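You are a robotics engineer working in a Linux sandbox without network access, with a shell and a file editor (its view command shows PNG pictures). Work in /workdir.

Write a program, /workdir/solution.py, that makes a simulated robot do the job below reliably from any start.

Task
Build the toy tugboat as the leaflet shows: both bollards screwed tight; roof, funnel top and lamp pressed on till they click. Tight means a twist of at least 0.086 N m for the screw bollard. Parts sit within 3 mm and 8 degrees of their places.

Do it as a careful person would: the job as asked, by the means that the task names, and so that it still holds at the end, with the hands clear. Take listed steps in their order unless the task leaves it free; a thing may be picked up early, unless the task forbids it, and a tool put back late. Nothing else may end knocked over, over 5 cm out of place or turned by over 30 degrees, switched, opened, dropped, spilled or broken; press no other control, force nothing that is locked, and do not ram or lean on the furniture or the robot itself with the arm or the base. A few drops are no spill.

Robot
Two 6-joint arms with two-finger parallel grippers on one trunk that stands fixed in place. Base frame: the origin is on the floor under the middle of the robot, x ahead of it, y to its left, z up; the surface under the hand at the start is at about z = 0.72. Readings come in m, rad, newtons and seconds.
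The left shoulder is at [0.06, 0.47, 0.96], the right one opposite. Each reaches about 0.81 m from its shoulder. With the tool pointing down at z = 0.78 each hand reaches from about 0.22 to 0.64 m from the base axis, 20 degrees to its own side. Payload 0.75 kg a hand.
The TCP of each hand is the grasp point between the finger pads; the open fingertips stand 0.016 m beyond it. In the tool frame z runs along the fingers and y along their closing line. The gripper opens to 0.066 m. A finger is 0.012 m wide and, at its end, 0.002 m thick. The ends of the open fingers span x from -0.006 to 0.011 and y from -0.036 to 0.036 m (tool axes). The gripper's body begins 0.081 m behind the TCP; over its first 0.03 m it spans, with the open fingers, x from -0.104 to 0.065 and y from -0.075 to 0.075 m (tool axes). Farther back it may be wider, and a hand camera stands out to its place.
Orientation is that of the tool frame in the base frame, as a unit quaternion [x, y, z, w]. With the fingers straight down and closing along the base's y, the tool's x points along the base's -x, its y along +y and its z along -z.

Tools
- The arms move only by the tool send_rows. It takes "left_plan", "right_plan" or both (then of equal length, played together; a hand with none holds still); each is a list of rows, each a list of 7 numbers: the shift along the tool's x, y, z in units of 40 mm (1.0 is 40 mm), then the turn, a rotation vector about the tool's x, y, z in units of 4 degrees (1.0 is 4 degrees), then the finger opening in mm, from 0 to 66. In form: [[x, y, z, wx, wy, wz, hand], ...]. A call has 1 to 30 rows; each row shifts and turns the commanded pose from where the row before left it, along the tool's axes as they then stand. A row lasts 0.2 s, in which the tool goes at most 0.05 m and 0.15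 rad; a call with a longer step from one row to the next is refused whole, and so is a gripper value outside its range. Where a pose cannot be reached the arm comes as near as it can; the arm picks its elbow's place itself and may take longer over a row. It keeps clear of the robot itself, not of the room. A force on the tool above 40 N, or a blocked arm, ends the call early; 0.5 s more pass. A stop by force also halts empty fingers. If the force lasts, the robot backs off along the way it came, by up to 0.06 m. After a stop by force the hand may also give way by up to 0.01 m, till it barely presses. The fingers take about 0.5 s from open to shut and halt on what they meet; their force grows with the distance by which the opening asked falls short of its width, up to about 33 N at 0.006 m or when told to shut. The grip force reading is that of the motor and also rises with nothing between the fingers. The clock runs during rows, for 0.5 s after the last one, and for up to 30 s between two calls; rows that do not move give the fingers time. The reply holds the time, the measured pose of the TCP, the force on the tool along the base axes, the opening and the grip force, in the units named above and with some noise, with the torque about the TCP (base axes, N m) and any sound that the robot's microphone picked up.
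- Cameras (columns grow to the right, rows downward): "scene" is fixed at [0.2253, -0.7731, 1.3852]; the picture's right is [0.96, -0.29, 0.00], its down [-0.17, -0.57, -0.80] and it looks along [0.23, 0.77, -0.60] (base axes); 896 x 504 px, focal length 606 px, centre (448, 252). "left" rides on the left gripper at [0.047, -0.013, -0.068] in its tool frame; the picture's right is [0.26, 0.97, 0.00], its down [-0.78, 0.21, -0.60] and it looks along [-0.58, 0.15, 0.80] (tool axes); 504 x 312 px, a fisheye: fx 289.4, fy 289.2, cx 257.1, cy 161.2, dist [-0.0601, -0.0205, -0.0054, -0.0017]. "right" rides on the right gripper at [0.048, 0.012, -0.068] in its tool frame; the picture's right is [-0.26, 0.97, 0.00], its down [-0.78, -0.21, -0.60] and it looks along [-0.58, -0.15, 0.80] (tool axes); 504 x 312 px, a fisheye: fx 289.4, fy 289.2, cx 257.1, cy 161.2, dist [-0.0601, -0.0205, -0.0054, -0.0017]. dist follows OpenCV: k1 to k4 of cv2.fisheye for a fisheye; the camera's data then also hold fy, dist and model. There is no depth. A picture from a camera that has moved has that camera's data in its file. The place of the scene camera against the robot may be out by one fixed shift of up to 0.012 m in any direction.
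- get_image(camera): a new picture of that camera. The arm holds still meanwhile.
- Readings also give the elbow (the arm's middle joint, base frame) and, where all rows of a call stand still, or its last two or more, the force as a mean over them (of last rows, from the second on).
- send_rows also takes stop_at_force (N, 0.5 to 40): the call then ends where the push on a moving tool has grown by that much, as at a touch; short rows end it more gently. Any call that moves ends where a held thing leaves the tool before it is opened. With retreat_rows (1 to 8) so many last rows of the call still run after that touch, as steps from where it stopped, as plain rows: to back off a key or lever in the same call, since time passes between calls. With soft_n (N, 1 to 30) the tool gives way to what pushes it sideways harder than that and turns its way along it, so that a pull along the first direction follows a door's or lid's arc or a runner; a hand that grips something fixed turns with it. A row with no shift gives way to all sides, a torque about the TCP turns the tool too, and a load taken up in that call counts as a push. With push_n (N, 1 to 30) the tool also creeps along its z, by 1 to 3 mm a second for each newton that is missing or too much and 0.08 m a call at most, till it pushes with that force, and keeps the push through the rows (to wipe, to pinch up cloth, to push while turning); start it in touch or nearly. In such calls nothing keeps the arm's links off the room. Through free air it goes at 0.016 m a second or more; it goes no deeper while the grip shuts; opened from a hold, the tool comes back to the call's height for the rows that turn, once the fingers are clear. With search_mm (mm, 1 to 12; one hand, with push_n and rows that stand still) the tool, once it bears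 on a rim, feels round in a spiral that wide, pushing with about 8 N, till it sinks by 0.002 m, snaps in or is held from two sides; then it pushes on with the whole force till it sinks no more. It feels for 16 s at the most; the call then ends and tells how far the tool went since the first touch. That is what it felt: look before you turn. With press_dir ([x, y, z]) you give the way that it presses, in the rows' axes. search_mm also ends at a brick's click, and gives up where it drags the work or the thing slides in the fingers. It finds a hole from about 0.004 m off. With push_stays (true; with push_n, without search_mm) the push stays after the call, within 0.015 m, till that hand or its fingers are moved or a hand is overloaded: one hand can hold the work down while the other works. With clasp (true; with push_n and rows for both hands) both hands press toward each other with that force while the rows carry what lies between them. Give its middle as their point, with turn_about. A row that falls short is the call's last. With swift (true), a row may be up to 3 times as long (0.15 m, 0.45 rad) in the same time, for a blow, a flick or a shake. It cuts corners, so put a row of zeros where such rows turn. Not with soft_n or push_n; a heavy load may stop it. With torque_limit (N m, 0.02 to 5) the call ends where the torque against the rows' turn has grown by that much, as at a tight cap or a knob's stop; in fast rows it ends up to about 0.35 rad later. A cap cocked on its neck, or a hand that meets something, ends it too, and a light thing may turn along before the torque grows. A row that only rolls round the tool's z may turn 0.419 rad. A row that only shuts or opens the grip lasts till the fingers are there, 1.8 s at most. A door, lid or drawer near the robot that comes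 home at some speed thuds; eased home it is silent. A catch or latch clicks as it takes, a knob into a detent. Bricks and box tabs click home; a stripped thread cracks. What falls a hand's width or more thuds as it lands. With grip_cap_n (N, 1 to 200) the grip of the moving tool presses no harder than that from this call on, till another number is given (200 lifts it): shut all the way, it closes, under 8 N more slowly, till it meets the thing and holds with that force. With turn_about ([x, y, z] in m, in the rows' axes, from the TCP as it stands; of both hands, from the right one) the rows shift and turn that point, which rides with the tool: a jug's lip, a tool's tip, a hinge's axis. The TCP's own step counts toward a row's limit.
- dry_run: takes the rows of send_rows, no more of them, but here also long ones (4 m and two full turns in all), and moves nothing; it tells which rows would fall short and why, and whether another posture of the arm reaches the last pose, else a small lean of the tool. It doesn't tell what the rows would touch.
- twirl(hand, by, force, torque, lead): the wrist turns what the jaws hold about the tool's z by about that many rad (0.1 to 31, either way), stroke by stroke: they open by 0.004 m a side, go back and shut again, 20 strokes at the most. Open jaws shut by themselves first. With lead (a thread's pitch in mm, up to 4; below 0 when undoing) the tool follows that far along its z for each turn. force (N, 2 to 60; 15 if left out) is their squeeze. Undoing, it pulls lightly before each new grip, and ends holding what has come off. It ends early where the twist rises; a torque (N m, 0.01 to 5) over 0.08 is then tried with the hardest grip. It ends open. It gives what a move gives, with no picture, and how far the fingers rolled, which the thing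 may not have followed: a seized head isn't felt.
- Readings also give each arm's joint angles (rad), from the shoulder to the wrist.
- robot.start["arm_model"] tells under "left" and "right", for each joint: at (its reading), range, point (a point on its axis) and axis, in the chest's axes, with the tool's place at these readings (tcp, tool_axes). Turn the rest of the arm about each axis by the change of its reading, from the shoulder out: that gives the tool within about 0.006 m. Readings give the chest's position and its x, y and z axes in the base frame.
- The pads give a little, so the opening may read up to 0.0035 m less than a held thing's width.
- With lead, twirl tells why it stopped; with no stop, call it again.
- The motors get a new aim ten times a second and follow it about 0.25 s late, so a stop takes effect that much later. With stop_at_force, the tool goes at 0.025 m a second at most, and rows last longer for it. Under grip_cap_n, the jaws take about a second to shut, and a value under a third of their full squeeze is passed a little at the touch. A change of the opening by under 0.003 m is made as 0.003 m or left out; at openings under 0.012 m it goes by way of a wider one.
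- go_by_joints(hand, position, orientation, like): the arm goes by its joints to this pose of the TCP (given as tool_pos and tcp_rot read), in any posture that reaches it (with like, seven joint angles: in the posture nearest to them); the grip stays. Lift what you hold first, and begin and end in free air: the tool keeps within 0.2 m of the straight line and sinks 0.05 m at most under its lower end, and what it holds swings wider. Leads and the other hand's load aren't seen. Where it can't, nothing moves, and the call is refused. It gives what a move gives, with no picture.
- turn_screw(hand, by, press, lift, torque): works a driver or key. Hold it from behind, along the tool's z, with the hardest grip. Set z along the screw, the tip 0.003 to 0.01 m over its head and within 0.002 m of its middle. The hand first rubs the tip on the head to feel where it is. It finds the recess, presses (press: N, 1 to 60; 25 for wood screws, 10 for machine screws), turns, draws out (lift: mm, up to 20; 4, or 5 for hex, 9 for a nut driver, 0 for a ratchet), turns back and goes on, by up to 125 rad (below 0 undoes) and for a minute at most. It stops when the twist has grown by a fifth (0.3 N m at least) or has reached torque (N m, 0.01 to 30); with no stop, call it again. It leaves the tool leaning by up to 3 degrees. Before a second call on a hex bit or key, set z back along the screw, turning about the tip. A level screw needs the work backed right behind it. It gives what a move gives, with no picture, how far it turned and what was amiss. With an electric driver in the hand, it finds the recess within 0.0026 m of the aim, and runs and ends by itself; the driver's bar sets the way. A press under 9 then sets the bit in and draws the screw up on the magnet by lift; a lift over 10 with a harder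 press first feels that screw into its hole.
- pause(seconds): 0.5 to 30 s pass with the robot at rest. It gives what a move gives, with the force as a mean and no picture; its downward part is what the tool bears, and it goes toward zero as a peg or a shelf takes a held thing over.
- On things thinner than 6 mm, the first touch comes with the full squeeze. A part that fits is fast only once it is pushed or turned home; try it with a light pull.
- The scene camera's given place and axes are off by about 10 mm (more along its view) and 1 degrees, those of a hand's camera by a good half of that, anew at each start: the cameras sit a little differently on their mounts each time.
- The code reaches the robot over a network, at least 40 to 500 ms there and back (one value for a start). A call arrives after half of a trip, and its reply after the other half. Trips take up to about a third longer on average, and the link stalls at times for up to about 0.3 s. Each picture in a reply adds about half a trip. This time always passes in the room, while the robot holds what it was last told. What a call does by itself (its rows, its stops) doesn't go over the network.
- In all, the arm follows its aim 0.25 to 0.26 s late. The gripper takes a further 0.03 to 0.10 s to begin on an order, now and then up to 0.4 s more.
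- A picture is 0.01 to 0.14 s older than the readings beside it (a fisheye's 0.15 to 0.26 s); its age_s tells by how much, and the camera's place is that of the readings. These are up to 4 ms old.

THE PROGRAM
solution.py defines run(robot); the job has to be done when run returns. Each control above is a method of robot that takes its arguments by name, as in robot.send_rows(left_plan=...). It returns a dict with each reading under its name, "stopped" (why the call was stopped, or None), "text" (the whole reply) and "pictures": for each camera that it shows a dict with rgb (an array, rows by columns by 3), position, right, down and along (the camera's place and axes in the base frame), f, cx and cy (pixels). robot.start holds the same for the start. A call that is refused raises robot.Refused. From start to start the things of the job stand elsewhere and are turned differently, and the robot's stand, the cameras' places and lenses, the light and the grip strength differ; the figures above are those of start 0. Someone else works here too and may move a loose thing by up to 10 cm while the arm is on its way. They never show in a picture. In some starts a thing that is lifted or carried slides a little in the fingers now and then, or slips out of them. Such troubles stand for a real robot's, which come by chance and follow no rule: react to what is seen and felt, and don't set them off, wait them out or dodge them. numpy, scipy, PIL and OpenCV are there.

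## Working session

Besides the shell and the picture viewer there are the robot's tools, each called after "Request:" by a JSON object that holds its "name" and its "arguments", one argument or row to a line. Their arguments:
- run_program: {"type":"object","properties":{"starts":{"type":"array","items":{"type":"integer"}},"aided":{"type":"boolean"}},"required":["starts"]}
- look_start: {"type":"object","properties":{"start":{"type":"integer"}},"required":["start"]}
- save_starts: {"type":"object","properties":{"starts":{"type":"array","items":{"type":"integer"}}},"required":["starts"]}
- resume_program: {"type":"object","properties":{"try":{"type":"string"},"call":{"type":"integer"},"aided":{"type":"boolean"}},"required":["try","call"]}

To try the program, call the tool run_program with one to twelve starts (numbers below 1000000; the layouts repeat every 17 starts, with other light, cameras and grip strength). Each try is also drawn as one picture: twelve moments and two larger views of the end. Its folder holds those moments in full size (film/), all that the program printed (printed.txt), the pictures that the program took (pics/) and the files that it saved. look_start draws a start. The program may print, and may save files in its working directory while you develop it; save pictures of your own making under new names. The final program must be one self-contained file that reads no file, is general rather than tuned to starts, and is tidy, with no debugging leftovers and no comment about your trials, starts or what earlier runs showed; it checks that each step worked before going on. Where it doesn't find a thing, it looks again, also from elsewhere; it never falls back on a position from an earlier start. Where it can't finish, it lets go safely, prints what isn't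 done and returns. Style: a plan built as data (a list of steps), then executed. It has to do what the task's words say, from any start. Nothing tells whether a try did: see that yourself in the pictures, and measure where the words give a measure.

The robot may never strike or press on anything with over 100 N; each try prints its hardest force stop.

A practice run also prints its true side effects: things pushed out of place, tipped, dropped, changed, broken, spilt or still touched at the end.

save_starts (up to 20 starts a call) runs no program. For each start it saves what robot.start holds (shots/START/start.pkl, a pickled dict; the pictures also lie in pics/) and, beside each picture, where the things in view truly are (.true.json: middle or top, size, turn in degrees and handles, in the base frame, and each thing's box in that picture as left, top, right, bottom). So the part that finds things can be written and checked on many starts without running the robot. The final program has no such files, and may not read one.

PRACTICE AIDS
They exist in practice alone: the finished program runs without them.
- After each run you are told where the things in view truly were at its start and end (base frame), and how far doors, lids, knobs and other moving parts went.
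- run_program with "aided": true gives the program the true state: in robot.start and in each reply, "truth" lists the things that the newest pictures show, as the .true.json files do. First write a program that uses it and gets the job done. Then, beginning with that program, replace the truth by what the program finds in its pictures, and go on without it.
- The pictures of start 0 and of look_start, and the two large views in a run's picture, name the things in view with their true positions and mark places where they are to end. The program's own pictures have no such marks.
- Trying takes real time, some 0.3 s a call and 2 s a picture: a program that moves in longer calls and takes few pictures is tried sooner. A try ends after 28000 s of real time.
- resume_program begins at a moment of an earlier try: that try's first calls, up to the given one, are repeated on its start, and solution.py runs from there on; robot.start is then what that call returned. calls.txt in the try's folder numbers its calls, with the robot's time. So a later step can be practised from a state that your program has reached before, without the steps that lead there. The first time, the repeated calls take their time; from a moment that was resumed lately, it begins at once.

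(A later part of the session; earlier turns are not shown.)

View /workdir/v/a.png

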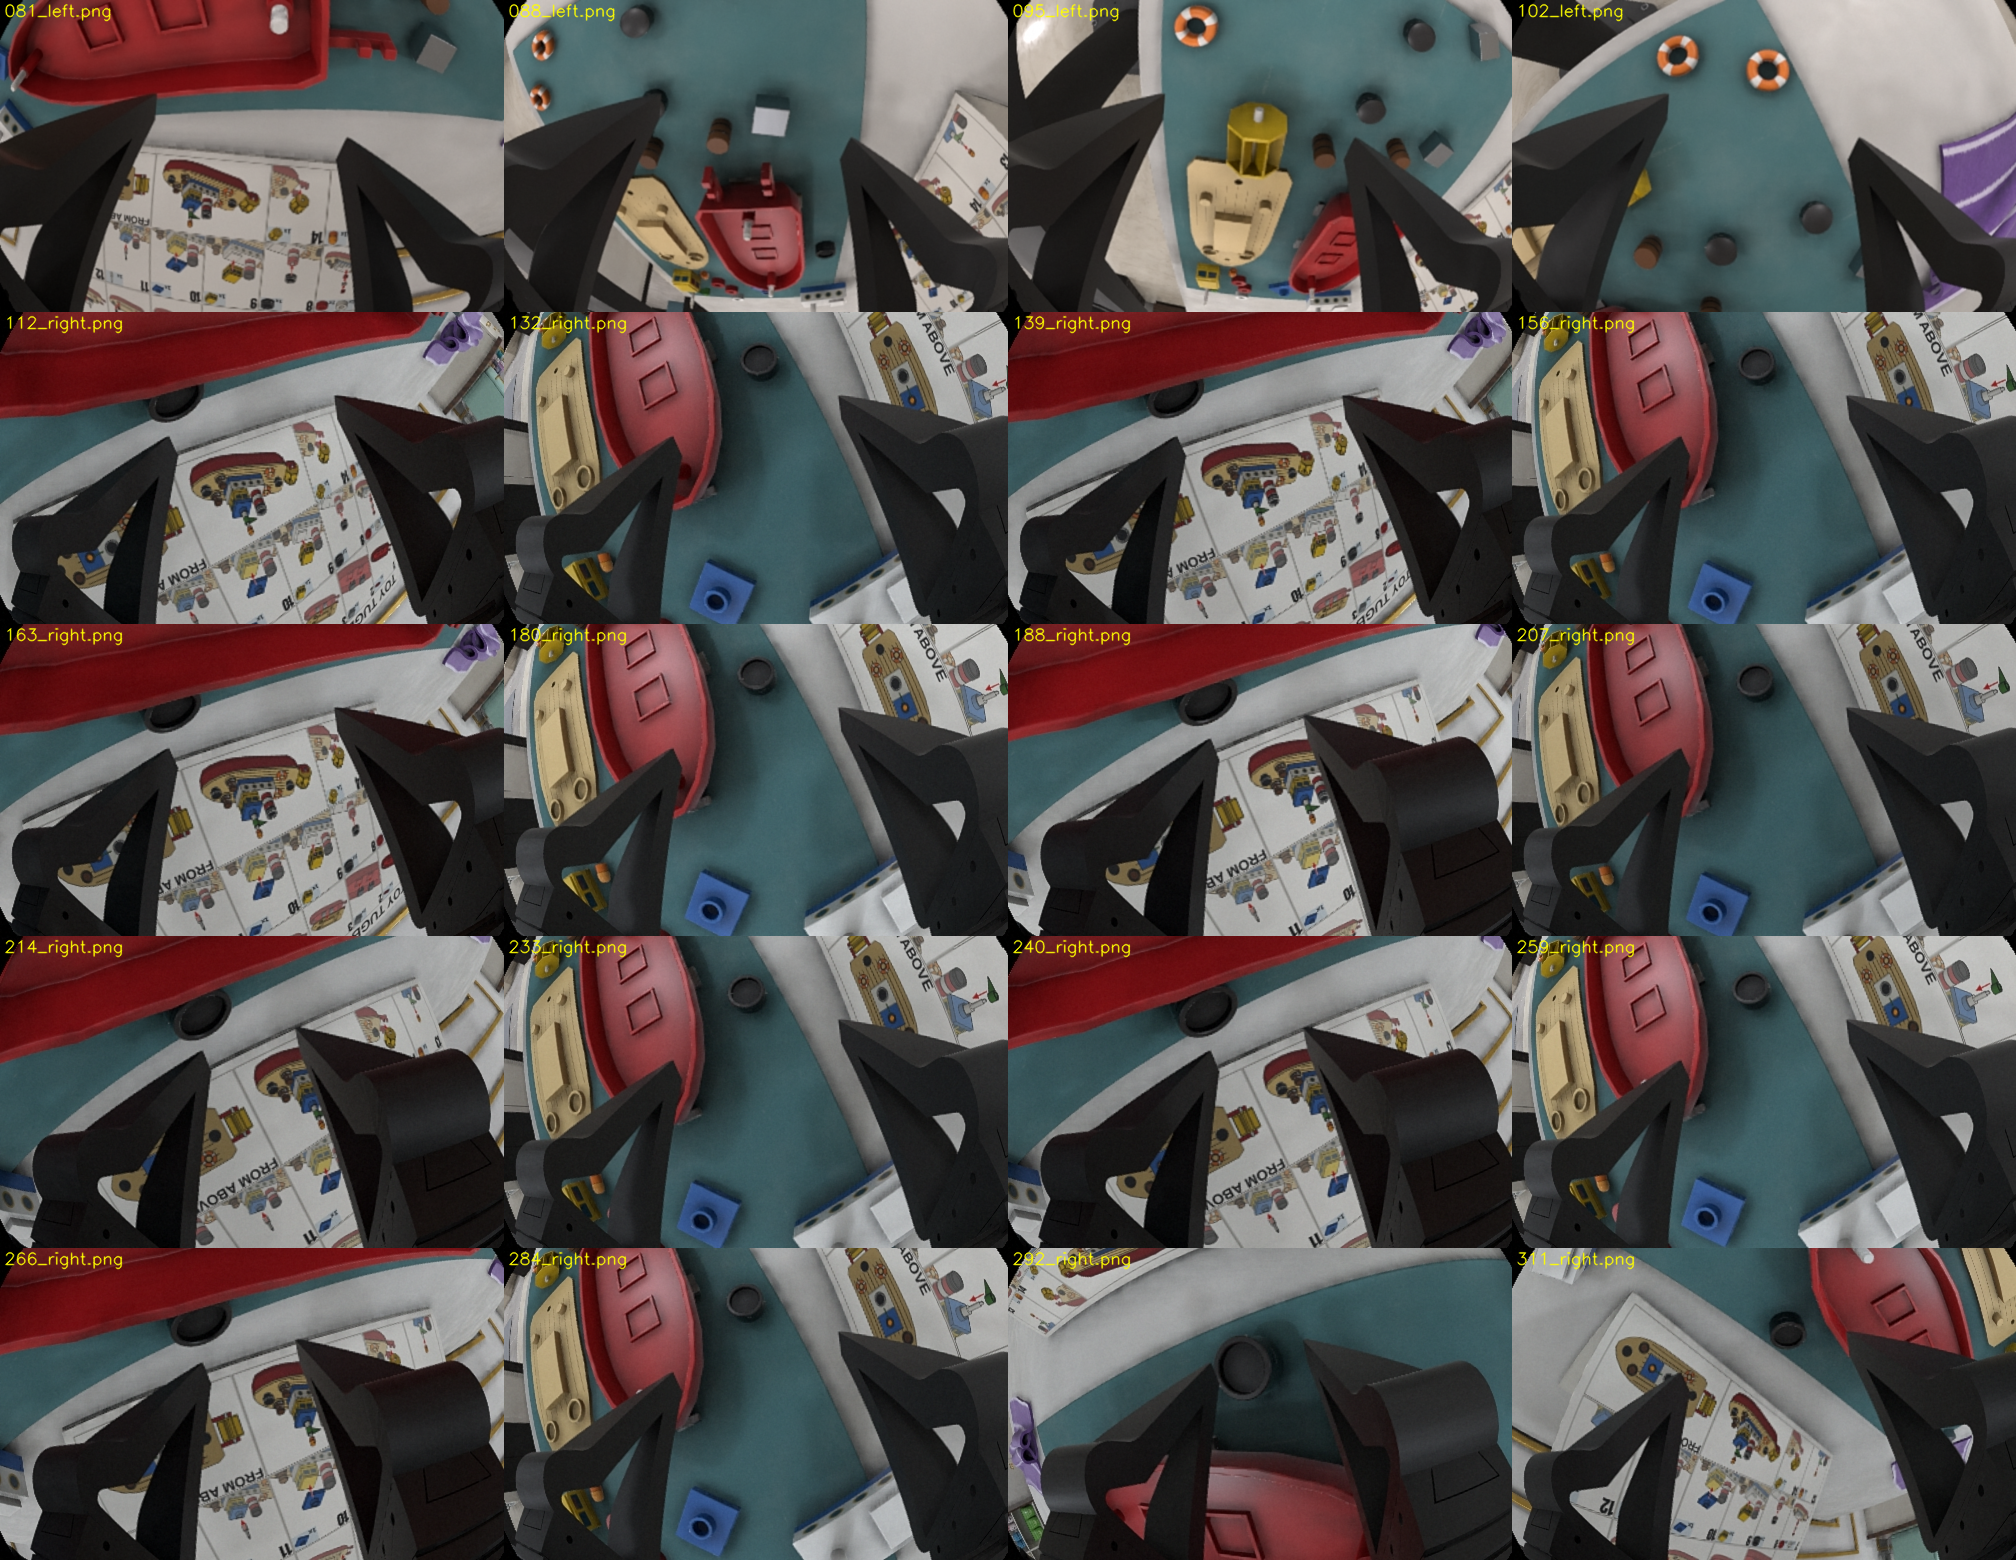

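View /workdir/v/b.png

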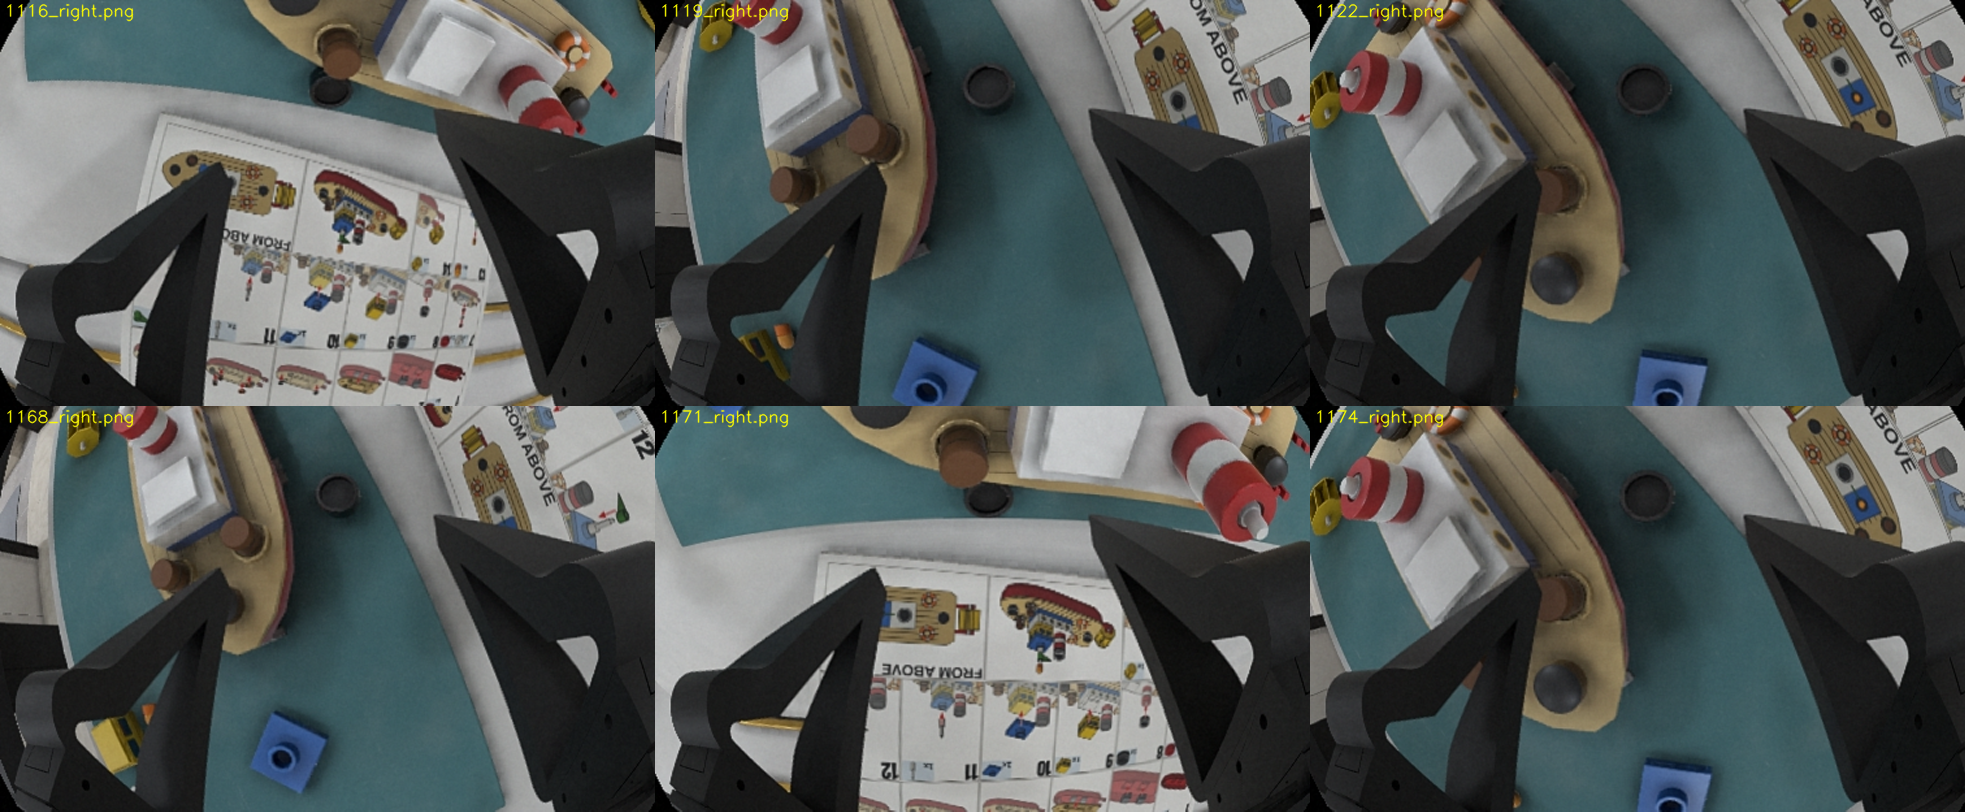

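```bash
cd /workdir; for r in $(ls runs | grep -E "^0(29|3[0-9]|4[0-9])_"); do [ -f runs/$r/log.txt ] && grep -qE " push (left|right)" runs/$r/log.txt && { echo "== $r"; grep -E " push (left|right)|pushed|^ *[0-9]+   found|setback clear" runs/$r/log.txt | awk '/ push /{p=1} p' | cut -c1-130 | head -30; }; done 2>/dev/null | head -220; grep -n "FUNNEL_TOP\|hollow" src/parts.py
```

```text
== 029_start12
  79 funnel top push right 40.00 [-0.7 34.4 14.2] [-3.8 -21.7 0.0] toll 21.20 at [-1.0 -5.7 6.5]
  89   pushed 4.74 [-0.8 -0.1 3.4] [5.1 3.7 -2.1]
 101   found funnel top 1.13 [659.9 -69.0 736.3] 0.00
 101 funnel top push right 40.00 [-0.7 34.4 14.2] [-3.8 -21.7 0.0] toll 21.50 at [-1.0 -5.7 6.5]
 111   pushed 8.06 [-0.3 1.7 6.4] [4.7 2.9 -0.9]
 123   found funnel top 1.16 [659.9 -69.0 736.3] 180.00
 148   found ballast weight 1.22 [592.9 250.5 737.6] 0.00
 239   found paddle wheel 1.25 [407.4 253.9 751.1] 0.00
 295   found bollard 1.31 [505.6 221.8 738.0] 0.00
== 029_start13
  78 red funnel ring push left 35.00 [-0.8 -1.8 15.9] [-0.0 -40.0 0.0] toll 2.63 at [0.0 17.3 6.7]
  87   pushed 0.00 [5.6 4.6 3.8] [-3.9 4.3 4.8]
 101   found red funnel ring 1.26 [569.7 -20.8 734.8] 0.00
 101 red funnel ring push right 35.00 [8.8 -5.6 7.2] [-13.7 -37.6 0.0] toll 2.27 at [5.9 16.3 6.7]
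 110   pushed 9.28 [-1.2 -0.5 6.7] [4.5 5.2 -2.2]
 122   found red funnel ring 1.28 [569.6 -20.8 734.8] 0.00
 122 red funnel ring push right 35.00 [1.7 -4.8 8.9] [-6.9 -39.4 0.0] toll 2.51 at [3.0 17.0 6.7]
 131   pushed 0.00 [-0.8 3.9 4.0] [4.8 3.3 -0.9]
 143   found red funnel ring 1.25 [563.2 -48.1 734.8] 0.00
== 029_start15
  78 red funnel ring push right 40.00 [-0.8 -34.8 15.9] [6.9 39.4 0.0] toll 2.13 at [-3.0 -17.1 6.7]
  83 !! setback clearing the way the red funnel ring is not where it was
  97   found red funnel ring 1.36 [537.4 64.8 734.8] 0.00
  97 red funnel ring push left 20.00 [9.6 4.1 10.7] [0.0 40.0 0.0] toll 1.39 at [0.0 -17.4 5.7]
 107   pushed 0.00 [-0.1 -3.6 3.4] [4.5 -3.5 -0.4]
 119   found red funnel ring 1.34 [537.7 95.7 734.8] 0.00
 143   found ballast weight 1.08 [623.6 213.7 730.1] 0.00
 933   found lamp 1.31 [543.2 -281.6 735.3] 90.00
== 029_start16
  78 red funnel ring push right 45.00 [10.0 -37.9 8.7] [-0.0 -22.0 0.0] toll 13.18 at [0.0 17.4 6.3]
  89   pushed 3.49 [-3.1 2.9 4.2] [4.9 4.8 -1.7]
 101   found red funnel ring 1.34 [610.0 -37.0 734.8] 0.00
 101 red funnel ring push right 45.00 [10.0 -37.9 8.7] [-0.0 -22.0 0.0] toll 6.32 at [0.0 17.4 6.3]
 108   pushed 9.44 [-1.4 0.1 7.2] [4.7 4.0 -2.9]
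 120   found red funnel ring 1.31 [610.0 -37.0 734.8] 0.00
 120 red funnel ring push right 45.00 [10.0 -37.9 8.7] [-0.0 -22.0 0.0] toll 6.35 at [0.0 17.3 6.3]
 130   pushed 0.00 [-1.6 4.3 4.2] [5.0 4.0 -1.4]
 142   found red funnel ring 1.33 [609.6 -46.5 734.8] 0.00
 142 red funnel ring push right 45.00 [8.5 -40.2 3.7] [6.9 -39.4 0.0] toll 7.03 at [-3.0 17.1 6.8]
 150   pushed 6.50 [-0.0 1.1 6.7] [4.9 3.3 -2.4]
 162   found red funnel ring 1.37 [609.9 -46.4 734.8] 0.00
 162 red funnel ring push right 45.00 [8.5 -40.2 3.7] [6.9 -39.4 0.0] toll 7.20 at [-3.0 17.1 6.8]
 172   pushed 0.00 [-1.9 5.0 5.2] [4.8 4.5 -0.9]
 184   found red funnel ring 1.35 [614.0 -68.7 734.8] 0.00
1277   found mast 0.86 [692.0 34.5 727.5] 90.00
1306   found pennant 0.87 [519.2 -50.3 786.2] 0.00
1389 pennant push right 40.00 [-3.8 37.8 8.9] [30.6 -25.7 0.0] toll 2.48 at [-9.9 8.3 8.4]
1442   found pennant 0.99 [518.4 -49.9 786.2] 0.00
== 029_start6
  78 red funnel ring push left 45.00 [10.3 38.3 6.9] [0.0 40.0 0.0] toll 4.41 at [0.0 -17.4 6.1]
  88   pushed 0.02 [-1.6 -3.6 3.3] [3.8 -3.5 0.3]
 100   found red funnel ring 1.21 [600.1 78.5 734.8] 0.00
 100 red funnel ring push left 25.00 [9.7 -33.5 10.3] [6.9 39.4 0.0] toll 2.69 at [-3.0 -17.1 6.4]
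 109   pushed 1.11 [0.1 -2.8 3.3] [4.7 -2.3 -1.2]
 121   found red funnel ring 1.32 [604.7 114.4 734.8] 0.00
 141 funnel top push right 40.00 [4.9 -1.3 14.7] [-6.9 -39.4 0.0] toll 7.66 at [-0.6 -3.7 4.9]
 156   pushed 0.75 [0.5 -1.4 0.3] [3.9 3.0 -2.9]
 168   found funnel top 1.28 [598.9 -6.4 736.3] 0.00
 168 funnel top push right 45.00 [8.0 0.0 14.3] [-6.9 -39.4 0.0] toll 7.52 at [-1.1 -6.5 4.8]
 176   pushed 6.41 [-0.2 0.8 6.8] [3.6 3.0 -1.9]
 188   found funnel top 1.23 [598.9 -6.6 736.3] 0.00
 188 funnel top push right 40.00 [4.9 -1.3 14.7] [6.9 -39.4 0.0] toll 7.51 at [0.6 -3.7 4.9]
 199   pushed 0.85 [-1.0 -0.7 1.7] [4.7 3.2 -1.6]
 211   found funnel top 1.26 [603.0 -10.1 736.3] 0.00
 211 funnel top push right 40.00 [7.6 0.5 14.8] [-13.7 -37.6 0.0] toll 7.16 at [-2.3 -6.3 4.8]
 225   pushed 1.43 [0.4 0.2 2.0] [3.6 3.9 -2.8]
 237   found funnel top 1.26 [599.8 -13.0 736.3] 0.00
 237 funnel top push right 40.00 [7.6 0.5 14.8] [-13.7 -37.6 0.0] toll 7.30 at [-2.3 -6.3 4.8]
 245   pushed 10.14 [0.6 1.8 11.3] [4.5 3.3 -3.0]
 257   found funnel top 1.28 [599.8 -13.1 736.3] 0.00
 257 funnel top push right 40.00 [7.6 0.8 14.6] [-6.9 -39.4 0.0] toll 6.94 at [-0.9 -4.9 4.8]
 266   pushed 8.02 [0.5 0.2 8.1] [4.1 2.5 -1.4]
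 278   found funnel top 1.30 [599.9 -13.2 736.3] 0.00
 278 funnel top push right 40.00 [7.6 0.8 14.6] [-6.9 -39.4 0.0] toll 6.91 at [-0.9 -4.9 4.8]
 288   pushed 2.75 [0.3 0.8 3.3] [3.8 3.4 -3.0]
 300   found funnel top 1.29 [596.7 -14.8 736.3] 0.00
 300 funnel top push right 35.00 [-0.2 -0.6 14.9] [-6.9 -39.4 0.0] toll 6.77 at [-1.1 -6.0 4.7]
 312   pushed 1.05 [1.6 -0.2 1.9] [4.7 2.5 -2.2]
 324   found funnel top 1.28 [595.6 -17.7 736.3] 0.00
== 031_start5
  78 ballast weight push right 44.23 [-1.3 -32.9 15.9] [-6.9 39.4 0.0] toll 2.10 at [3.3 -18.5 8.5]
  94   pushed 3.01 1.25 [-1.8 -3.9 5.3]
 108   found ballast weight 1.23 [550.0 14.1 737.6] 0.00
 458   found wheelhouse 1.00 [436.8 -320.5 745.7] 0.00
 458   found pennant 0.96 [390.9 -407.5 732.7] 90.00
 503   found wheelhouse 1.03 [436.8 -319.6 745.7] 0.00
 609   found wheelhouse 0.93 [436.2 -321.3 745.7] 0.00
 709   found red funnel ring 1.31 [549.4 -297.1 734.9] 0.00
 727   found wheelhouse 1.07 [436.3 -321.3 745.7] 0.00
 754   found wheelhouse 0.98 [436.5 -321.2 745.7] 0.00
 880   found wheelhouse 1.02 [436.5 -321.1 745.7] 0.00
1043   found bollard 0.89 [403.6 -32.5 740.6] 90.00
1181   found wheelhouse 1.01 [436.6 -321.1 745.7] 0.00
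1199   found wheelhouse 1.13 [436.5 -321.1 745.7] 0.00
== 033_start39
  78 ballast weight push right 44.23 [-1.3 -32.9 15.9] [-6.9 39.4 0.0] toll 2.14 at [3.3 -18.4 8.5]
  94   pushed 0.86 1.34 [-1.8 -1.4 1.2]
 108   found ballast weight 1.27 [549.7 19.1 737.6] 0.00
 540   found barrel 1.19 [309.9 5.2 741.7] 0.00
== 033_start40
  78 red funnel ring push left 32.38 [9.7 -18.7 9.9] [0.0 40.0 0.0] toll 5.19 at [0.0 -17.4 6.5]
  92   pushed -0.27 0.94 [0.0 0.7 1.8]
 105   found red funnel ring 1.25 [598.9 87.5 734.9] 0.00
 105 red funnel ring push left 28.02 [10.3 -19.0 7.2] [0.0 40.0 0.0] toll 3.28 at [0.0 -17.4 6.9]
 120   pushed -0.76 1.08 [-4.4 2.5 1.8]
 133   found red funnel ring 1.27 [601.5 127.1 734.9] 0.00
 146 !! setback clearing the way injected drop
 161   found red funnel ring 1.38 [358.7 -73.9 734.9] 0.00
 161 funnel top push right 33.37 [0.4 -19.1 15.2] [3.8 -21.7 0.0] toll 6.57 at [0.4 -2.5 6.7]
 176   pushed 0.04 0.76 [-3.0 -2.5 2.5]
 189   found funnel top 1.31 [599.2 -5.5 736.3] 0.00
 189 funnel top push left 56.86 [8.6 32.9 15.9] [-11.0 -19.1 0.0] toll 6.81 at [9.2 15.9 5.8]
 203   pushed -0.50 1.80 [-2.4 1.5 1.5]
 217   found funnel top 1.26 [589.6 -20.2 736.3] 0.00
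 217 funnel top push right 30.01 [1.0 -19.0 15.4] [-3.8 -21.7 0.0] toll 3.94 at [-0.4 -2.3 6.6]
 228   pushed -0.28 0.45 [-4.0 -3.8 2.0]
 241   found funnel top 1.30 [582.1 -32.5 736.3] 0.00
 241 funnel top push right 49.21 [11.7 8.8 0.1] [-6.1 -34.5 0.0] toll 7.25 at [3.2 18.0 7.6]
 253   pushed 1.75 3.27 [2.7 3.6 5.9]
 266   found funnel top 1.25 [573.4 -59.0 736.3] 0.00
 336   found deck 1.30 [382.3 108.9 737.7] 0.13
== 033_start46
  78 funnel top push right 46.34 [8.0 -34.7 13.9] [3.8 -21.7 0.0] toll 78.93 at [0.3 -1.5 6.7]
  95   pushed -2.30 11.24 [3.3 0.8 1.4]
 107   found funnel top 1.26 [658.7 -68.1 736.3] 0.00
 107 funnel top push right 44.73 [7.7 -34.6 14.2] [3.8 -21.7 0.0] toll 47.95 at [0.3 -1.6 6.7]
 117   pushed -1.96 1.96 [2.2 1.6 -0.2]
 129   found funnel top 1.24 [659.0 -69.6 736.3] 0.00
 129 funnel top push right 44.73 [7.7 -34.6 14.2] [3.8 -21.7 0.0] toll 51.51 at [0.3 -1.6 6.7]
 140   pushed -3.23 3.97 [-1.4 -1.9 0.8]
 152   found funnel top 1.20 [661.2 -95.5 743.9] 90.00
 152 funnel top push right 55.22 [11.7 -41.8 0.1] [-25.7 -30.6 0.0] toll 9.92 at [12.8 15.2 14.3]
 165   pushed 4.17 5.84 [3.1 0.5 3.9]
 177   found funnel top 0.95 [648.4 -96.1 743.4] 92.25
 177 funnel top push right 33.37 [-4.8 -33.9 6.1] [-6.9 -39.4 0.0] toll 3.43 at [2.6 14.9 16.1]
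 194   pushed 0.11 1.75 [1.3 1.0 -0.5]
 206   found funnel top 1.24 [641.7 -124.0 736.3] 180.00
 206 funnel top push right 47.93 [-2.9 -36.7 11.5] [26.8 -22.5 0.0] toll 6.81 at [-14.0 11.8 8.3]
 219   pushed 1.85 2.96 [-2.3 -0.1 5.1]
 231   found funnel top 1.33 [664.9 -138.9 736.3] 180.00
 337   found deck 1.33 [477.0 -39.9 764.7] 29.47
 868   found barrel 1.26 [532.4 251.6 741.7] 0.00
1073   found cabin 0.88 [720.5 -133.9 738.0] 122.00
== 033_start49
  78 red funnel ring push right 42.25 [-1.3 -32.9 15.9] [6.9 39.4 0.0] toll 3.10 at [-3.0 -17.0 6.0]
  95   pushed 1.44 1.05 [-4.1 -2.8 2.4]
 109   found red funnel ring 1.22 [546.5 39.5 734.9] 0.00
 109 red funnel ring push left 22.98 [10.1 -18.9 8.3] [6.9 39.4 0.0] toll 2.46 at [-3.0 -17.1 6.5]
 123   pushed 1.00 2.03 [-1.1 -0.2 1.6]
 136   found red funnel ring 1.23 [543.6 74.9 734.9] 0.00
 184   found paddle wheel 1.24 [474.1 292.3 751.1] 0.00
 184   found ballast weight 1.21 [539.7 168.5 741.8] 90.00
 290   found deck 1.33 [341.2 -28.3 759.0] 22.16
== 033_start50
  78 red funnel ring push right 44.73 [10.1 -38.1 8.3] [-0.0 -22.0 0.0] toll 46.85 at [0.0 17.4 6.9]
  89   pushed 1.64 4.41 [-0.6 3.3 8.1]
 101   found red funnel ring 1.33 [608.1 -38.5 734.9] 0.00
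 101 red funnel ring push right 49.19 [11.7 -41.8 0.1] [-0.0 -40.0 0.0] toll 15.03 at [0.0 17.4 6.5]
 115   pushed 3.63 1.25 [2.9 2.7 0.2]
 127   found red funnel ring 1.37 [608.2 -64.0 734.9] 0.00
 357   found bollard 1.22 [384.4 85.7 738.0] 180.00
== 034_start24
 249 mast push right 0.99 [9.9 -4.7 9.3] [-32.9 12.0 0.0] toll 0.92 at [34.4 -12.5 6.5]
 261   pushed -0.21 1.47 [-0.1 0.9 0.6]
 274   found mast 1.34 [336.2 -247.5 735.0] 90.00
 402   found lamp 1.03 [455.5 -197.2 785.2] 90.00
 402 lamp push right 25.69 [8.6 -32.9 15.9] [30.6 -25.7 0.0] toll 4.37 at [-9.7 8.2 4.5]
 415   pushed -0.66 1.93 [-1.7 -0.4 0.3]
 427   found lamp 1.05 [469.0 -202.3 785.2] 90.00
 427 lamp push right 32.12 [10.1 33.7 8.3] [-25.7 -30.6 0.0] toll 4.41 at [6.4 7.6 6.9]
 439   pushed -0.10 1.61 [0.1 0.2 0.5]
 451   found lamp 1.13 [446.1 -237.6 785.2] 90.00
== 034_start27
1160 lamp push right 35.07 [-5.8 -7.3 3.4] [22.5 26.8 0.0] toll 2.30 at [-8.1 -9.6 7.3]
1174   pushed 0.31 2.61 [3.8 -2.2 8.9]
1187   found lamp 1.33 [380.4 -334.2 735.3] 90.00
== 034_start29
 226 roof push right 24.37 [9.1 33.2 13.2] [-37.6 -13.7 0.0] toll 1.57 at [27.2 9.9 14.4]
 239   pushed 2.87 5.52 [5.2 0.4 4.2]
 251   found roof 1.16 [526.9 -100.7 780.4] 165.66
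 396   found roof 1.37 [474.4 -42.3 743.5] 135.79
 396 roof push left 27.99 [-2.5 33.3 12.6] [-30.3 -17.5 0.0] toll 1.55 at [25.3 14.6 23.6]
 410   pushed 0.04 0.90 [-0.5 1.2 0.3]
 424   found roof 1.40 [459.8 -42.2 739.1] 180.00
== 034_start31
 334 pennant push right 7.29 [9.7 4.4 9.9] [-17.5 30.3 0.0] toll 0.23 at [7.8 -13.5 6.2]
 347   pushed -0.36 1.50 [-0.3 -1.0 1.3]
 360   found pennant 1.21 [450.7 -216.1 732.7] 90.00
 450   found lamp 1.19 [376.5 -362.8 735.3] 90.00
== 037_start107
  78 ballast weight push right 43.93 [-1.3 -32.9 15.9] [-6.9 39.4 0.0] toll 2.48 at [3.3 -18.5 8.3]
  95   pushed -2.01 5.42 [-3.8 -3.3 0.9]
 109   found ballast weight 1.27 [551.2 15.6 737.6] 0.00
 109 ballast weight push left 31.72 [10.4 -33.9 6.6] [-13.7 37.6 0.0] toll 3.37 at [7.3 -20.0 9.6]
 123   pushed -0.59 1.18 [2.9 -2.7 2.0]
 135   found ballast weight 1.14 [533.7 40.8 737.6] 0.00
== 041_start104
1067 lamp push left 28.57 [8.9 -2.5 14.2] [30.6 25.7 0.0] toll 4.84 at [-10.0 -8.4 7.2]
1080   pushed -2.47 1.41 [-0.8 2.3 3.6]
1091   found lamp 0.97 [484.9 178.5 785.2] 90.00
== 041_start107
  78 ballast weight push right 43.93 [-1.3 -32.9 15.9] [-6.9 39.4 0.0] toll 2.51 at [3.3 -18.5 8.3]
  96   pushed 0.02 1.63 [-0.6 0.3 0.4]
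 110   found ballast weight 1.22 [550.5 16.8 737.6] 0.00
 110 ballast weight push left 28.28 [10.2 -18.9 7.7] [-6.9 39.4 0.0] toll 2.90 at [3.3 -18.5 9.4]
 126   pushed -0.11 2.17 [2.7 -2.5 -0.1]
 139   found ballast weight 1.21 [545.2 53.2 737.6] 0.00
== 041_start305
  78 red funnel ring push right 46.34 [10.2 -38.4 7.7] [-0.0 -22.0 0.0] toll 49.83 at [0.0 17.3 6.9]
  93   pushed 2.35 3.31 [-0.2 0.7 3.5]
 105   found red funnel ring 1.35 [606.5 -36.5 734.9] 0.00
 105 red funnel ring push right 49.19 [11.7 -26.9 0.1] [-0.0 -40.0 0.0] toll 17.52 at [0.0 17.4 6.5]
 120   pushed 1.14 1.95 [2.9 3.7 5.0]
 133   found red funnel ring 1.32 [605.0 -69.8 734.9] 0.00
 619   found red funnel ring 1.37 [431.7 -197.0 734.9] 0.00
 688 red funnel ring push right 33.10 [7.0 19.1 15.1] [3.8 -21.7 0.0] toll 4.51 at [0.0 -0.0 5.2]
 699   pushed 3.15 5.57 [1.9 2.9 4.6]
 712   found red funnel ring 1.24 [600.9 -78.0 734.9] 0.00
== 041_start319
146:    def __init__(self, name, shape, repeats=1, pinches=(), tumbles=(), flips=False, rolls=False, swivels=False, hollow=0.0):
147:        self.name, self.shape, self.repeats, self.pinches, self.hollow = name, shape.done(), repeats, pinches, hollow * MM
191:LIFE_RING = Kind("life ring", life_ring_shape(), ROUND, [Pinch((0, 0, 7.5), 32.0)], [ON_SIDE], True, hollow=8.0)
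195:                             [Pinch((0, 0, 8.5), 29.6)], [ON_SIDE], True, hollow=6.5) for paint in ("red", "white"))
196:FUNNEL_TOP = Kind("funnel top", Shape().turned([(15.77, 0), (15.77, 16.6), (12.5, 16.6), (12.5, 12.4)], "black"),
197:                  ROUND, [Pinch((0, 0, 9), 31.5)], [ON_SIDE, OVER], hollow=12.5)
213:KIT = [CABIN_BOX, WHEEL, WHEELHOUSE, ROOF_PLATE, WEIGHT, WEIGHT, FUNNEL_TOP, RED_RING, RED_RING, WHITE_RING, LIFE_RING,
```

```bash
cd /workdir; cmp solution.py final_051.py && echo same; wc -l solution.py; ls runs | tail -15; ls runs/051_start130; ls runs/051_start130/pics | tail -8; ls runs/051_start130/film
```

```text
same
2766 solution.py
048_start128
048_start129
049_start124
050_start114
050_start124
051_start130
051_start131
051_start132
051_start133
051_start134
051_start135
051_start136
051_start137
051_start138
051_start139
calls.txt
film
film.png
pics
printed.txt
solution.py
968_right.json
968_right.png
970_right.json
970_right.png
992_right.json
992_right.png
995_right.json
995_right.png
00_0s.png
01_55s.png
02_109s.png
03_177s.png
04_280s.png
05_431s.png
06_662s.png
07_863s.png
08_1063s.png
09_1244s.png
10_1530s.png
11_1831s.png
```

```bash
cd /workdir; grep -n "def clear_the_way" -A75 src/job.py; grep -n "def push" -A75 src/work.py src/steps.py src/arm.py | head -150
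```

```text
59:    def clear_the_way(self):
60-        """Move the parts that would be hard to reach by the time they are needed."""
61-        bench, built = self.bench, {"hull": self.bench.hull}
62-        for index, step in enumerate(STEPS):
63-            seat, coming = built[step.host].pose @ step.offset, list(built.values())
64-            used = [part for part in bench.parts if not part.fitted and all(part.kind is not later.kind for later in STEPS[index:])]
65-            for _ in range(9):
66-                bench.seek()
67-                tolls = {part: pick_toll(bench, part, bench.ground(part, *used, coming=coming)) for part in bench.loose(step.kind)}
68-                for part in [part for part, toll in tolls.items() if toll > 6][:2]:
69-                    if tolls[part] > min(pick_toll(bench, part, bench.ground(part)) + 4, CRAMPED):
70-                        self.shift(part, plan_move(bench, part, seat, step.depth + HOVER + 4 * MM, coming), coming)
71-                        break
72-                else:
73-                    break
74-            built[step.name] = Part(step.kind, seat)
75-
76-    def fetch(self, step):
77-        """Get a part for a step into the hand, in a grip that suits its seat."""
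78-        bench = self.bench
79-        for _ in range(8):
80-            bench.seek(everywhere=not bench.loose(step.kind))
81-            moves = [plan_move(bench, part, self.seat(step), step.depth + HOVER + 4 * MM) for part in bench.loose(step.kind)]
82-            if not moves:
83-                raise Setback(f"no {step.kind.name} is to be seen")
84-            move = min(moves, key=lambda move: move.toll)
85-            if self.shift(move.part, move):
86-                return move.part
87-        raise Setback(f"the {step.kind.name} cannot be gripped the right way")
88-
89-    def sits(self, part, step, fastened=False):
90-        """Look whether a part is in its seat, and turn it back if it has only swivelled.
91-
92-        One that has yet to be screwed down may be on its way there."""
93-        above = step.rests * (step.fasten == "screw" and not fastened)
94-        for turns_left in range(4, -1, -1):
95-            if self.hand.sits(part, lambda: self.seat(step), above or min(step.depth, 5 * MM), above):
96-                return True
97-            seat = self.seat(step)
98-            in_seat = part in self.bench.parts and np.linalg.norm((part.pose - seat)[:3, 3]) < 3 * MM
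99-            if not (turns_left and part.kind.swivels and in_seat and part.misfit(seat)[2] > 0.06):
100-                return False
101-            self.hand.turn_back(part, seat)
102-
103-    def in_place(self, step):
104-        """The part that an earlier attempt has left in the seat or let fall into it, if there is one.
105-
106-        One that has clicked or caught its thread is not pulled at again, as the boat would come with it."""
107-        bench, seat = self.bench, self.seat(step)
108-        if step.kind in bench.missing and any(np.linalg.norm((lead - seat[:3, 3])[:2]) < 0.04 for lead in bench.leads):
109-            bench.add(Part(step.kind, seat))
110-        for part in bench.loose(step.kind):
111-            if min(part.misfit(seat)[0], np.hypot(*(part.pose - seat)[:2, 3])) < 4 * MM:
112-                self.hand.face(part)
113-                if self.sits(part, step) and step.fasten != "press" or step in self.caught and part in bench.parts:
114-                    return part
115-        self.caught.discard(step)
116-
117-    def carry_out(self, step):
118-        note('STEP', step.name)  #DEV
119-        hand, part = self.hand, self.in_place(step)
120-        if not part:
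121-            part = self.fetch(step)
122-            went_in = hand.put(step, lambda: self.seat(step), self.fitted[step.host])
123-            if step.fasten == "press" and went_in:
124-                self.caught.add(step)
125-            hand.let_go()
126-            if not self.sits(part, step):
127-                raise Setback(f"the {step.kind.name} does not sit in its place")
128-            if step.fasten == "press" and not went_in:
129-                raise Setback(f"the {step.kind.name} did not click")
130-        if step.fasten == "screw":
131-            self.caught.add(step)
132-            hand.screw(part, self.seat(step))
133-            if not self.sits(part, step, True):
134-                raise Setback("the bollard is not right down")
src/work.py:419:    def push(self, part, stroke):
src/work.py-420-        """Move a part along the board with a fingertip, without bearing down on it, and find it again."""
src/work.py-421-        arm, before, count = stroke.arm, part.middle, int(np.linalg.norm(stroke.shift) / (8 * MM)) + 1
src/work.py-422-        self.arm, arm.grip = arm, stroke.opening
src/work.py-423-        height = self.approach(stroke.tool, PICK_RISE)
src/work.py-424-        self.confirm(part)
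src/work.py-425-        arm.shunned.append(stroke.tool)
src/work.py-426-        self.come_down(shifted(stroke.tool, part.middle - before), stroke.tip[None], height, stroke.depth + 8 * MM)
src/work.py-427-        self.centre(1.2 * MM)
src/work.py-428-        self.lower(0.0)
src/work.py-429-        if self.height > 3 * MM:
src/work.py-430-            raise Setback(f"the finger did not get down to the {part.kind.name}")
src/work.py-431-        for ahead in [stroke.shift / count] * count + [0]:
src/work.py-432-            self.goal = shifted(self.goal, ahead)
src/work.py-433-            self.steer(min(self.height, 5 * MM - self.owed))
src/work.py-434-        note('  pushed', self.height / MM, self.aside / MM, arm.force)  #DEV
src/work.py-435-        self.bench.lose(part, part.middle + stroke.shift)
src/work.py-436-        self.rise(PICK_RISE)
src/work.py-437-        self.bench.seek()
src/work.py-438-        if all(np.linalg.norm(other.middle - part.middle) > 5 * MM for other in self.bench.loose(part.kind)):
src/work.py-439-            arm.shunned.pop()
src/work.py-440-
src/work.py-441-    def wring(self, poses, width, squeeze, stiff):
src/work.py-442-        """Grip a knob and turn it through some poses; gives the pose that was reached and the twist that was felt.
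src/work.py-443-
src/work.py-444-        A stiff knob is turned in short legs, as the twist comes and goes while the pads slide over its corners.
src/work.py-445-        The twist counts only while the fingers are at the knob's height, where they rub on nothing else."""
src/work.py-446-        arm, twist, self.goal, self.owed = self.arm, 0.0, poses[0], 0.0
src/work.py-447-        first = self.height  #DEV
src/work.py-448-        if self.height < -3.5 * MM:
src/work.py-449-            arm.follow(arm.lines(lifted(self.goal, 3 * MM)), free=False, settle=1)
src/work.py-450-        self.lower(1.5 * MM)
src/work.py-451-        self.centre(2 * MM, 2)
src/work.py-452-        second = self.height  #DEV
src/work.py-453-        arm.set_grip(0, grip_cap_n=squeeze)
src/work.py-454-        if abs(arm.opening - width) > 2.5 * MM:
src/work.py-455-            raise Setback("the fingers did not close on the bollard")
src/work.py-456-        third = self.height  #DEV
src/work.py-457-        path = lifted(poses[1:], min(self.height, 0))
src/work.py-458-        for leg in np.split(path[:7], range(3, len(path[:7]))) if stiff else [path]:
src/work.py-459-            if twist > TIGHT or not KNOB_LOW < self.height < KNOB_HIGH:
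src/work.py-460-                break
src/work.py-461-            stopped = arm.turn(leg, **{} if stiff else {"torque_limit": STIFF})
src/work.py-462-            twist = max(twist, (TIGHT if stopped else arm.twist) * (self.height > KNOB_LOW - MM))
src/work.py-463-            note('      stroke leg', len(leg), stopped, arm.twist, self.height / MM, arm.opening / MM, str(arm.link.reply.get('heard')))  #DEV
src/work.py-464-        note('    stroke', 'TEST' * bool(stiff), twist, 'H', np.array([first, second, third, self.height]) / MM)  #DEV
src/work.py-465-        return np.linalg.norm(poses[:, :3, :3] - arm.pose[:3, :3], axis=(1, 2)).argmin(), twist
src/work.py-466-
src/work.py-467-    def screw(self, part, seat):
src/work.py-468-        """Turn a bollard down its stud stroke by stroke till the twist rises, and then on till it reads TIGHT."""
src/work.py-469-        pinch = part.kind.pinches[0]
src/work.py-470-        opening = pinch.width + 2 * SCREW_GAP
src/work.py-471-        arm, swing = plan_swing(self.bench.arms, self.bench.ground(part), carry(seat, pinch.point), opening)
src/work.py-472-        self.arm, arm.grip = arm, opening
src/work.py-473-        arm.shunned.append(swing[0])
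src/work.py-474-        height = self.approach(swing[0], PICK_RISE)
src/work.py-475-        self.confirm(part, ON_STUD)
src/work.py-476-        to_go, stiff, squeeze = max(part.pose[2, 3] - seat[2, 3], 0) / THREAD, False, SCREW_GRIP
src/work.py-477-        note('  screw', arm.side, len(swing), np.degrees(np.arccos(-swing[0][2, 2])), step_of(inverse(seat) @ part.pose), 'to go', to_go)  #DEV
src/work.py-478-        swing[:, :2, 3] += part.pose[:2, 3] - seat[:2, 3]
src/work.py-479-        self.come_down(swing[0], PAD[None], height, to_go * THREAD + 15 * MM)
src/work.py-480-        self.centre(1.5 * MM)
src/work.py-481-        for _ in range(int((to_go + 5 * np.pi) / (len(swing) - 1) / SWING_STEP) + 18):
src/work.py-482-            poses = lifted(swing, max(to_go - 1, 0) * THREAD)
src/work.py-483-            at, twist = self.wring(poses, pinch.width, squeeze, stiff)
src/work.py-484-            to_go -= at * SWING_STEP
src/work.py-485-            note('      stroke: to go', to_go)  #DEV
src/work.py-486-            arm.ease_off()
src/work.py-487-            arm.set_grip(opening)
src/work.py-488-            arm.get_in_step()
src/work.py-489-            part.pose = lifted(seat, max(to_go, 0) * THREAD)
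src/work.py-490-            if stiff and twist > TIGHT:
src/work.py-491-                arm.shunned.pop()
src/work.py-492-                return self.rise()
src/work.py-493-            if stiff and twist > STIFF:
src/work.py-494-                squeeze = min(squeeze + 3, SCREW_GRIP + 9)
--
src/arm.py:250:    def push(self, pose, point, force):
src/arm.py-251-        """Push a point of the tool straight down with some force, keeping it over its place in `pose`."""
src/arm.py-252-        joints = self.joints_at(shifted(pose, UP * self.offset(pose, point[None])[1]))
src/arm.py-253-        torque = jacobian(joints + self.zero, point)[2] * -force
src/arm.py-254-        self.way = np.sign(torque) * (np.abs(torque) > 0.03 * force)
src/arm.py-255-        aim = joints + COMPLIANCE * torque - self.lag(joints, self.way)
src/arm.py-256-        self.send([(self.aim + aim) / 2, aim, aim, aim])
src/arm.py-257-
src/arm.py-258-    def turn(self, poses, **options):
src/arm.py-259-        """Go through some poses; tells whether a limit on the twist stopped the hand on the way."""
src/arm.py-260-        try:
src/arm.py-261-            self.follow(self.joints_at(poses), free=False, **options)
src/arm.py-262-        except Setback as stop:
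src/arm.py-263-            note('      stop', str(stop))  #DEV
src/arm.py-264-            if "torque" not in str(stop):
src/arm.py-265-                raise
src/arm.py-266-            return True
src/arm.py-267-        return False
src/arm.py-268-
src/arm.py-269-    def ease_off(self):
src/arm.py-270-        """Stop pushing and stay in place, readier to sink than to rise."""
src/arm.py-271-        self.way = -np.sign(jacobian(self.joints)[2]) * (0, 1, 1, 0, 0, 0)
src/arm.py-272-        self.send([self.joints - self.lag(self.joints, self.way)] * 2)
src/arm.py-273-
src/arm.py-274-    def set_grip(self, opening, rows=1, **options):
src/arm.py-275-        opening = float(np.clip(opening, 0, WIDE_OPEN))
src/arm.py-276-        if opening != self.grip or options:
src/arm.py-277-            self.grip = opening
src/arm.py-278-            self.send([self.aim] * rows, **options)
src/arm.py-279-
src/arm.py-280-    def get_in_step(self):
src/arm.py-281-        """Tell the arm its aim outright, so that the rows that follow start from a known pose."""
src/arm.py-282-        aim = self.joints - self.lag(self.joints, np.zeros(6))
src/arm.py-283-        pose = self.shoulder @ linkage(aim)[2]
src/arm.py-284-        try:
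src/arm.py-285-            reply = self.link.call("go_by_joints", hand=self.side, position=pose[:3, 3].tolist(),
src/arm.py-286-                                   orientation=Rotation.from_matrix(pose[:3, :3]).as_quat().tolist(),
src/arm.py-287-                                   like=self.link.reply[f"{self.side}_joint angles"])
src/arm.py-288-        except Setback as trouble:
src/arm.py-289-            note('!! sync refused', str(trouble))  #DEV
src/arm.py-290-            return
src/arm.py-291-        self.aim, self.way = self.joints.copy() if reply["stopped"] else aim, np.zeros(6)
src/arm.py-292-
src/arm.py-293-
src/arm.py-294-class Link:
src/arm.py-295-    """The line to the robot; every reply updates both arms, and the clicks that are heard are counted."""
src/arm.py-296-
src/arm.py-297-    def __init__(self, robot):
src/arm.py-298-        self.robot, self.reply, self.clicks = robot, robot.start, 0
src/arm.py-299-        self.arms = [Arm(self, side) for side in ("right", "left")]
src/arm.py-300-
src/arm.py-301-    def call(self, name, **arguments):
src/arm.py-302-        try:
src/arm.py-303-            self.reply = getattr(self.robot, name)(**arguments)
src/arm.py-304-        except self.robot.Refused as refusal:
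src/arm.py-305-            raise Setback(f"the robot refused a move: {refusal}")
src/arm.py-306-        self.clicks += any(sound in str(self.reply.get("heard")) for sound in ("snap", "click"))
src/arm.py-307-        for arm in self.arms:
src/arm.py-308-            arm.read(self.reply)
src/arm.py-309-        return self.reply
```

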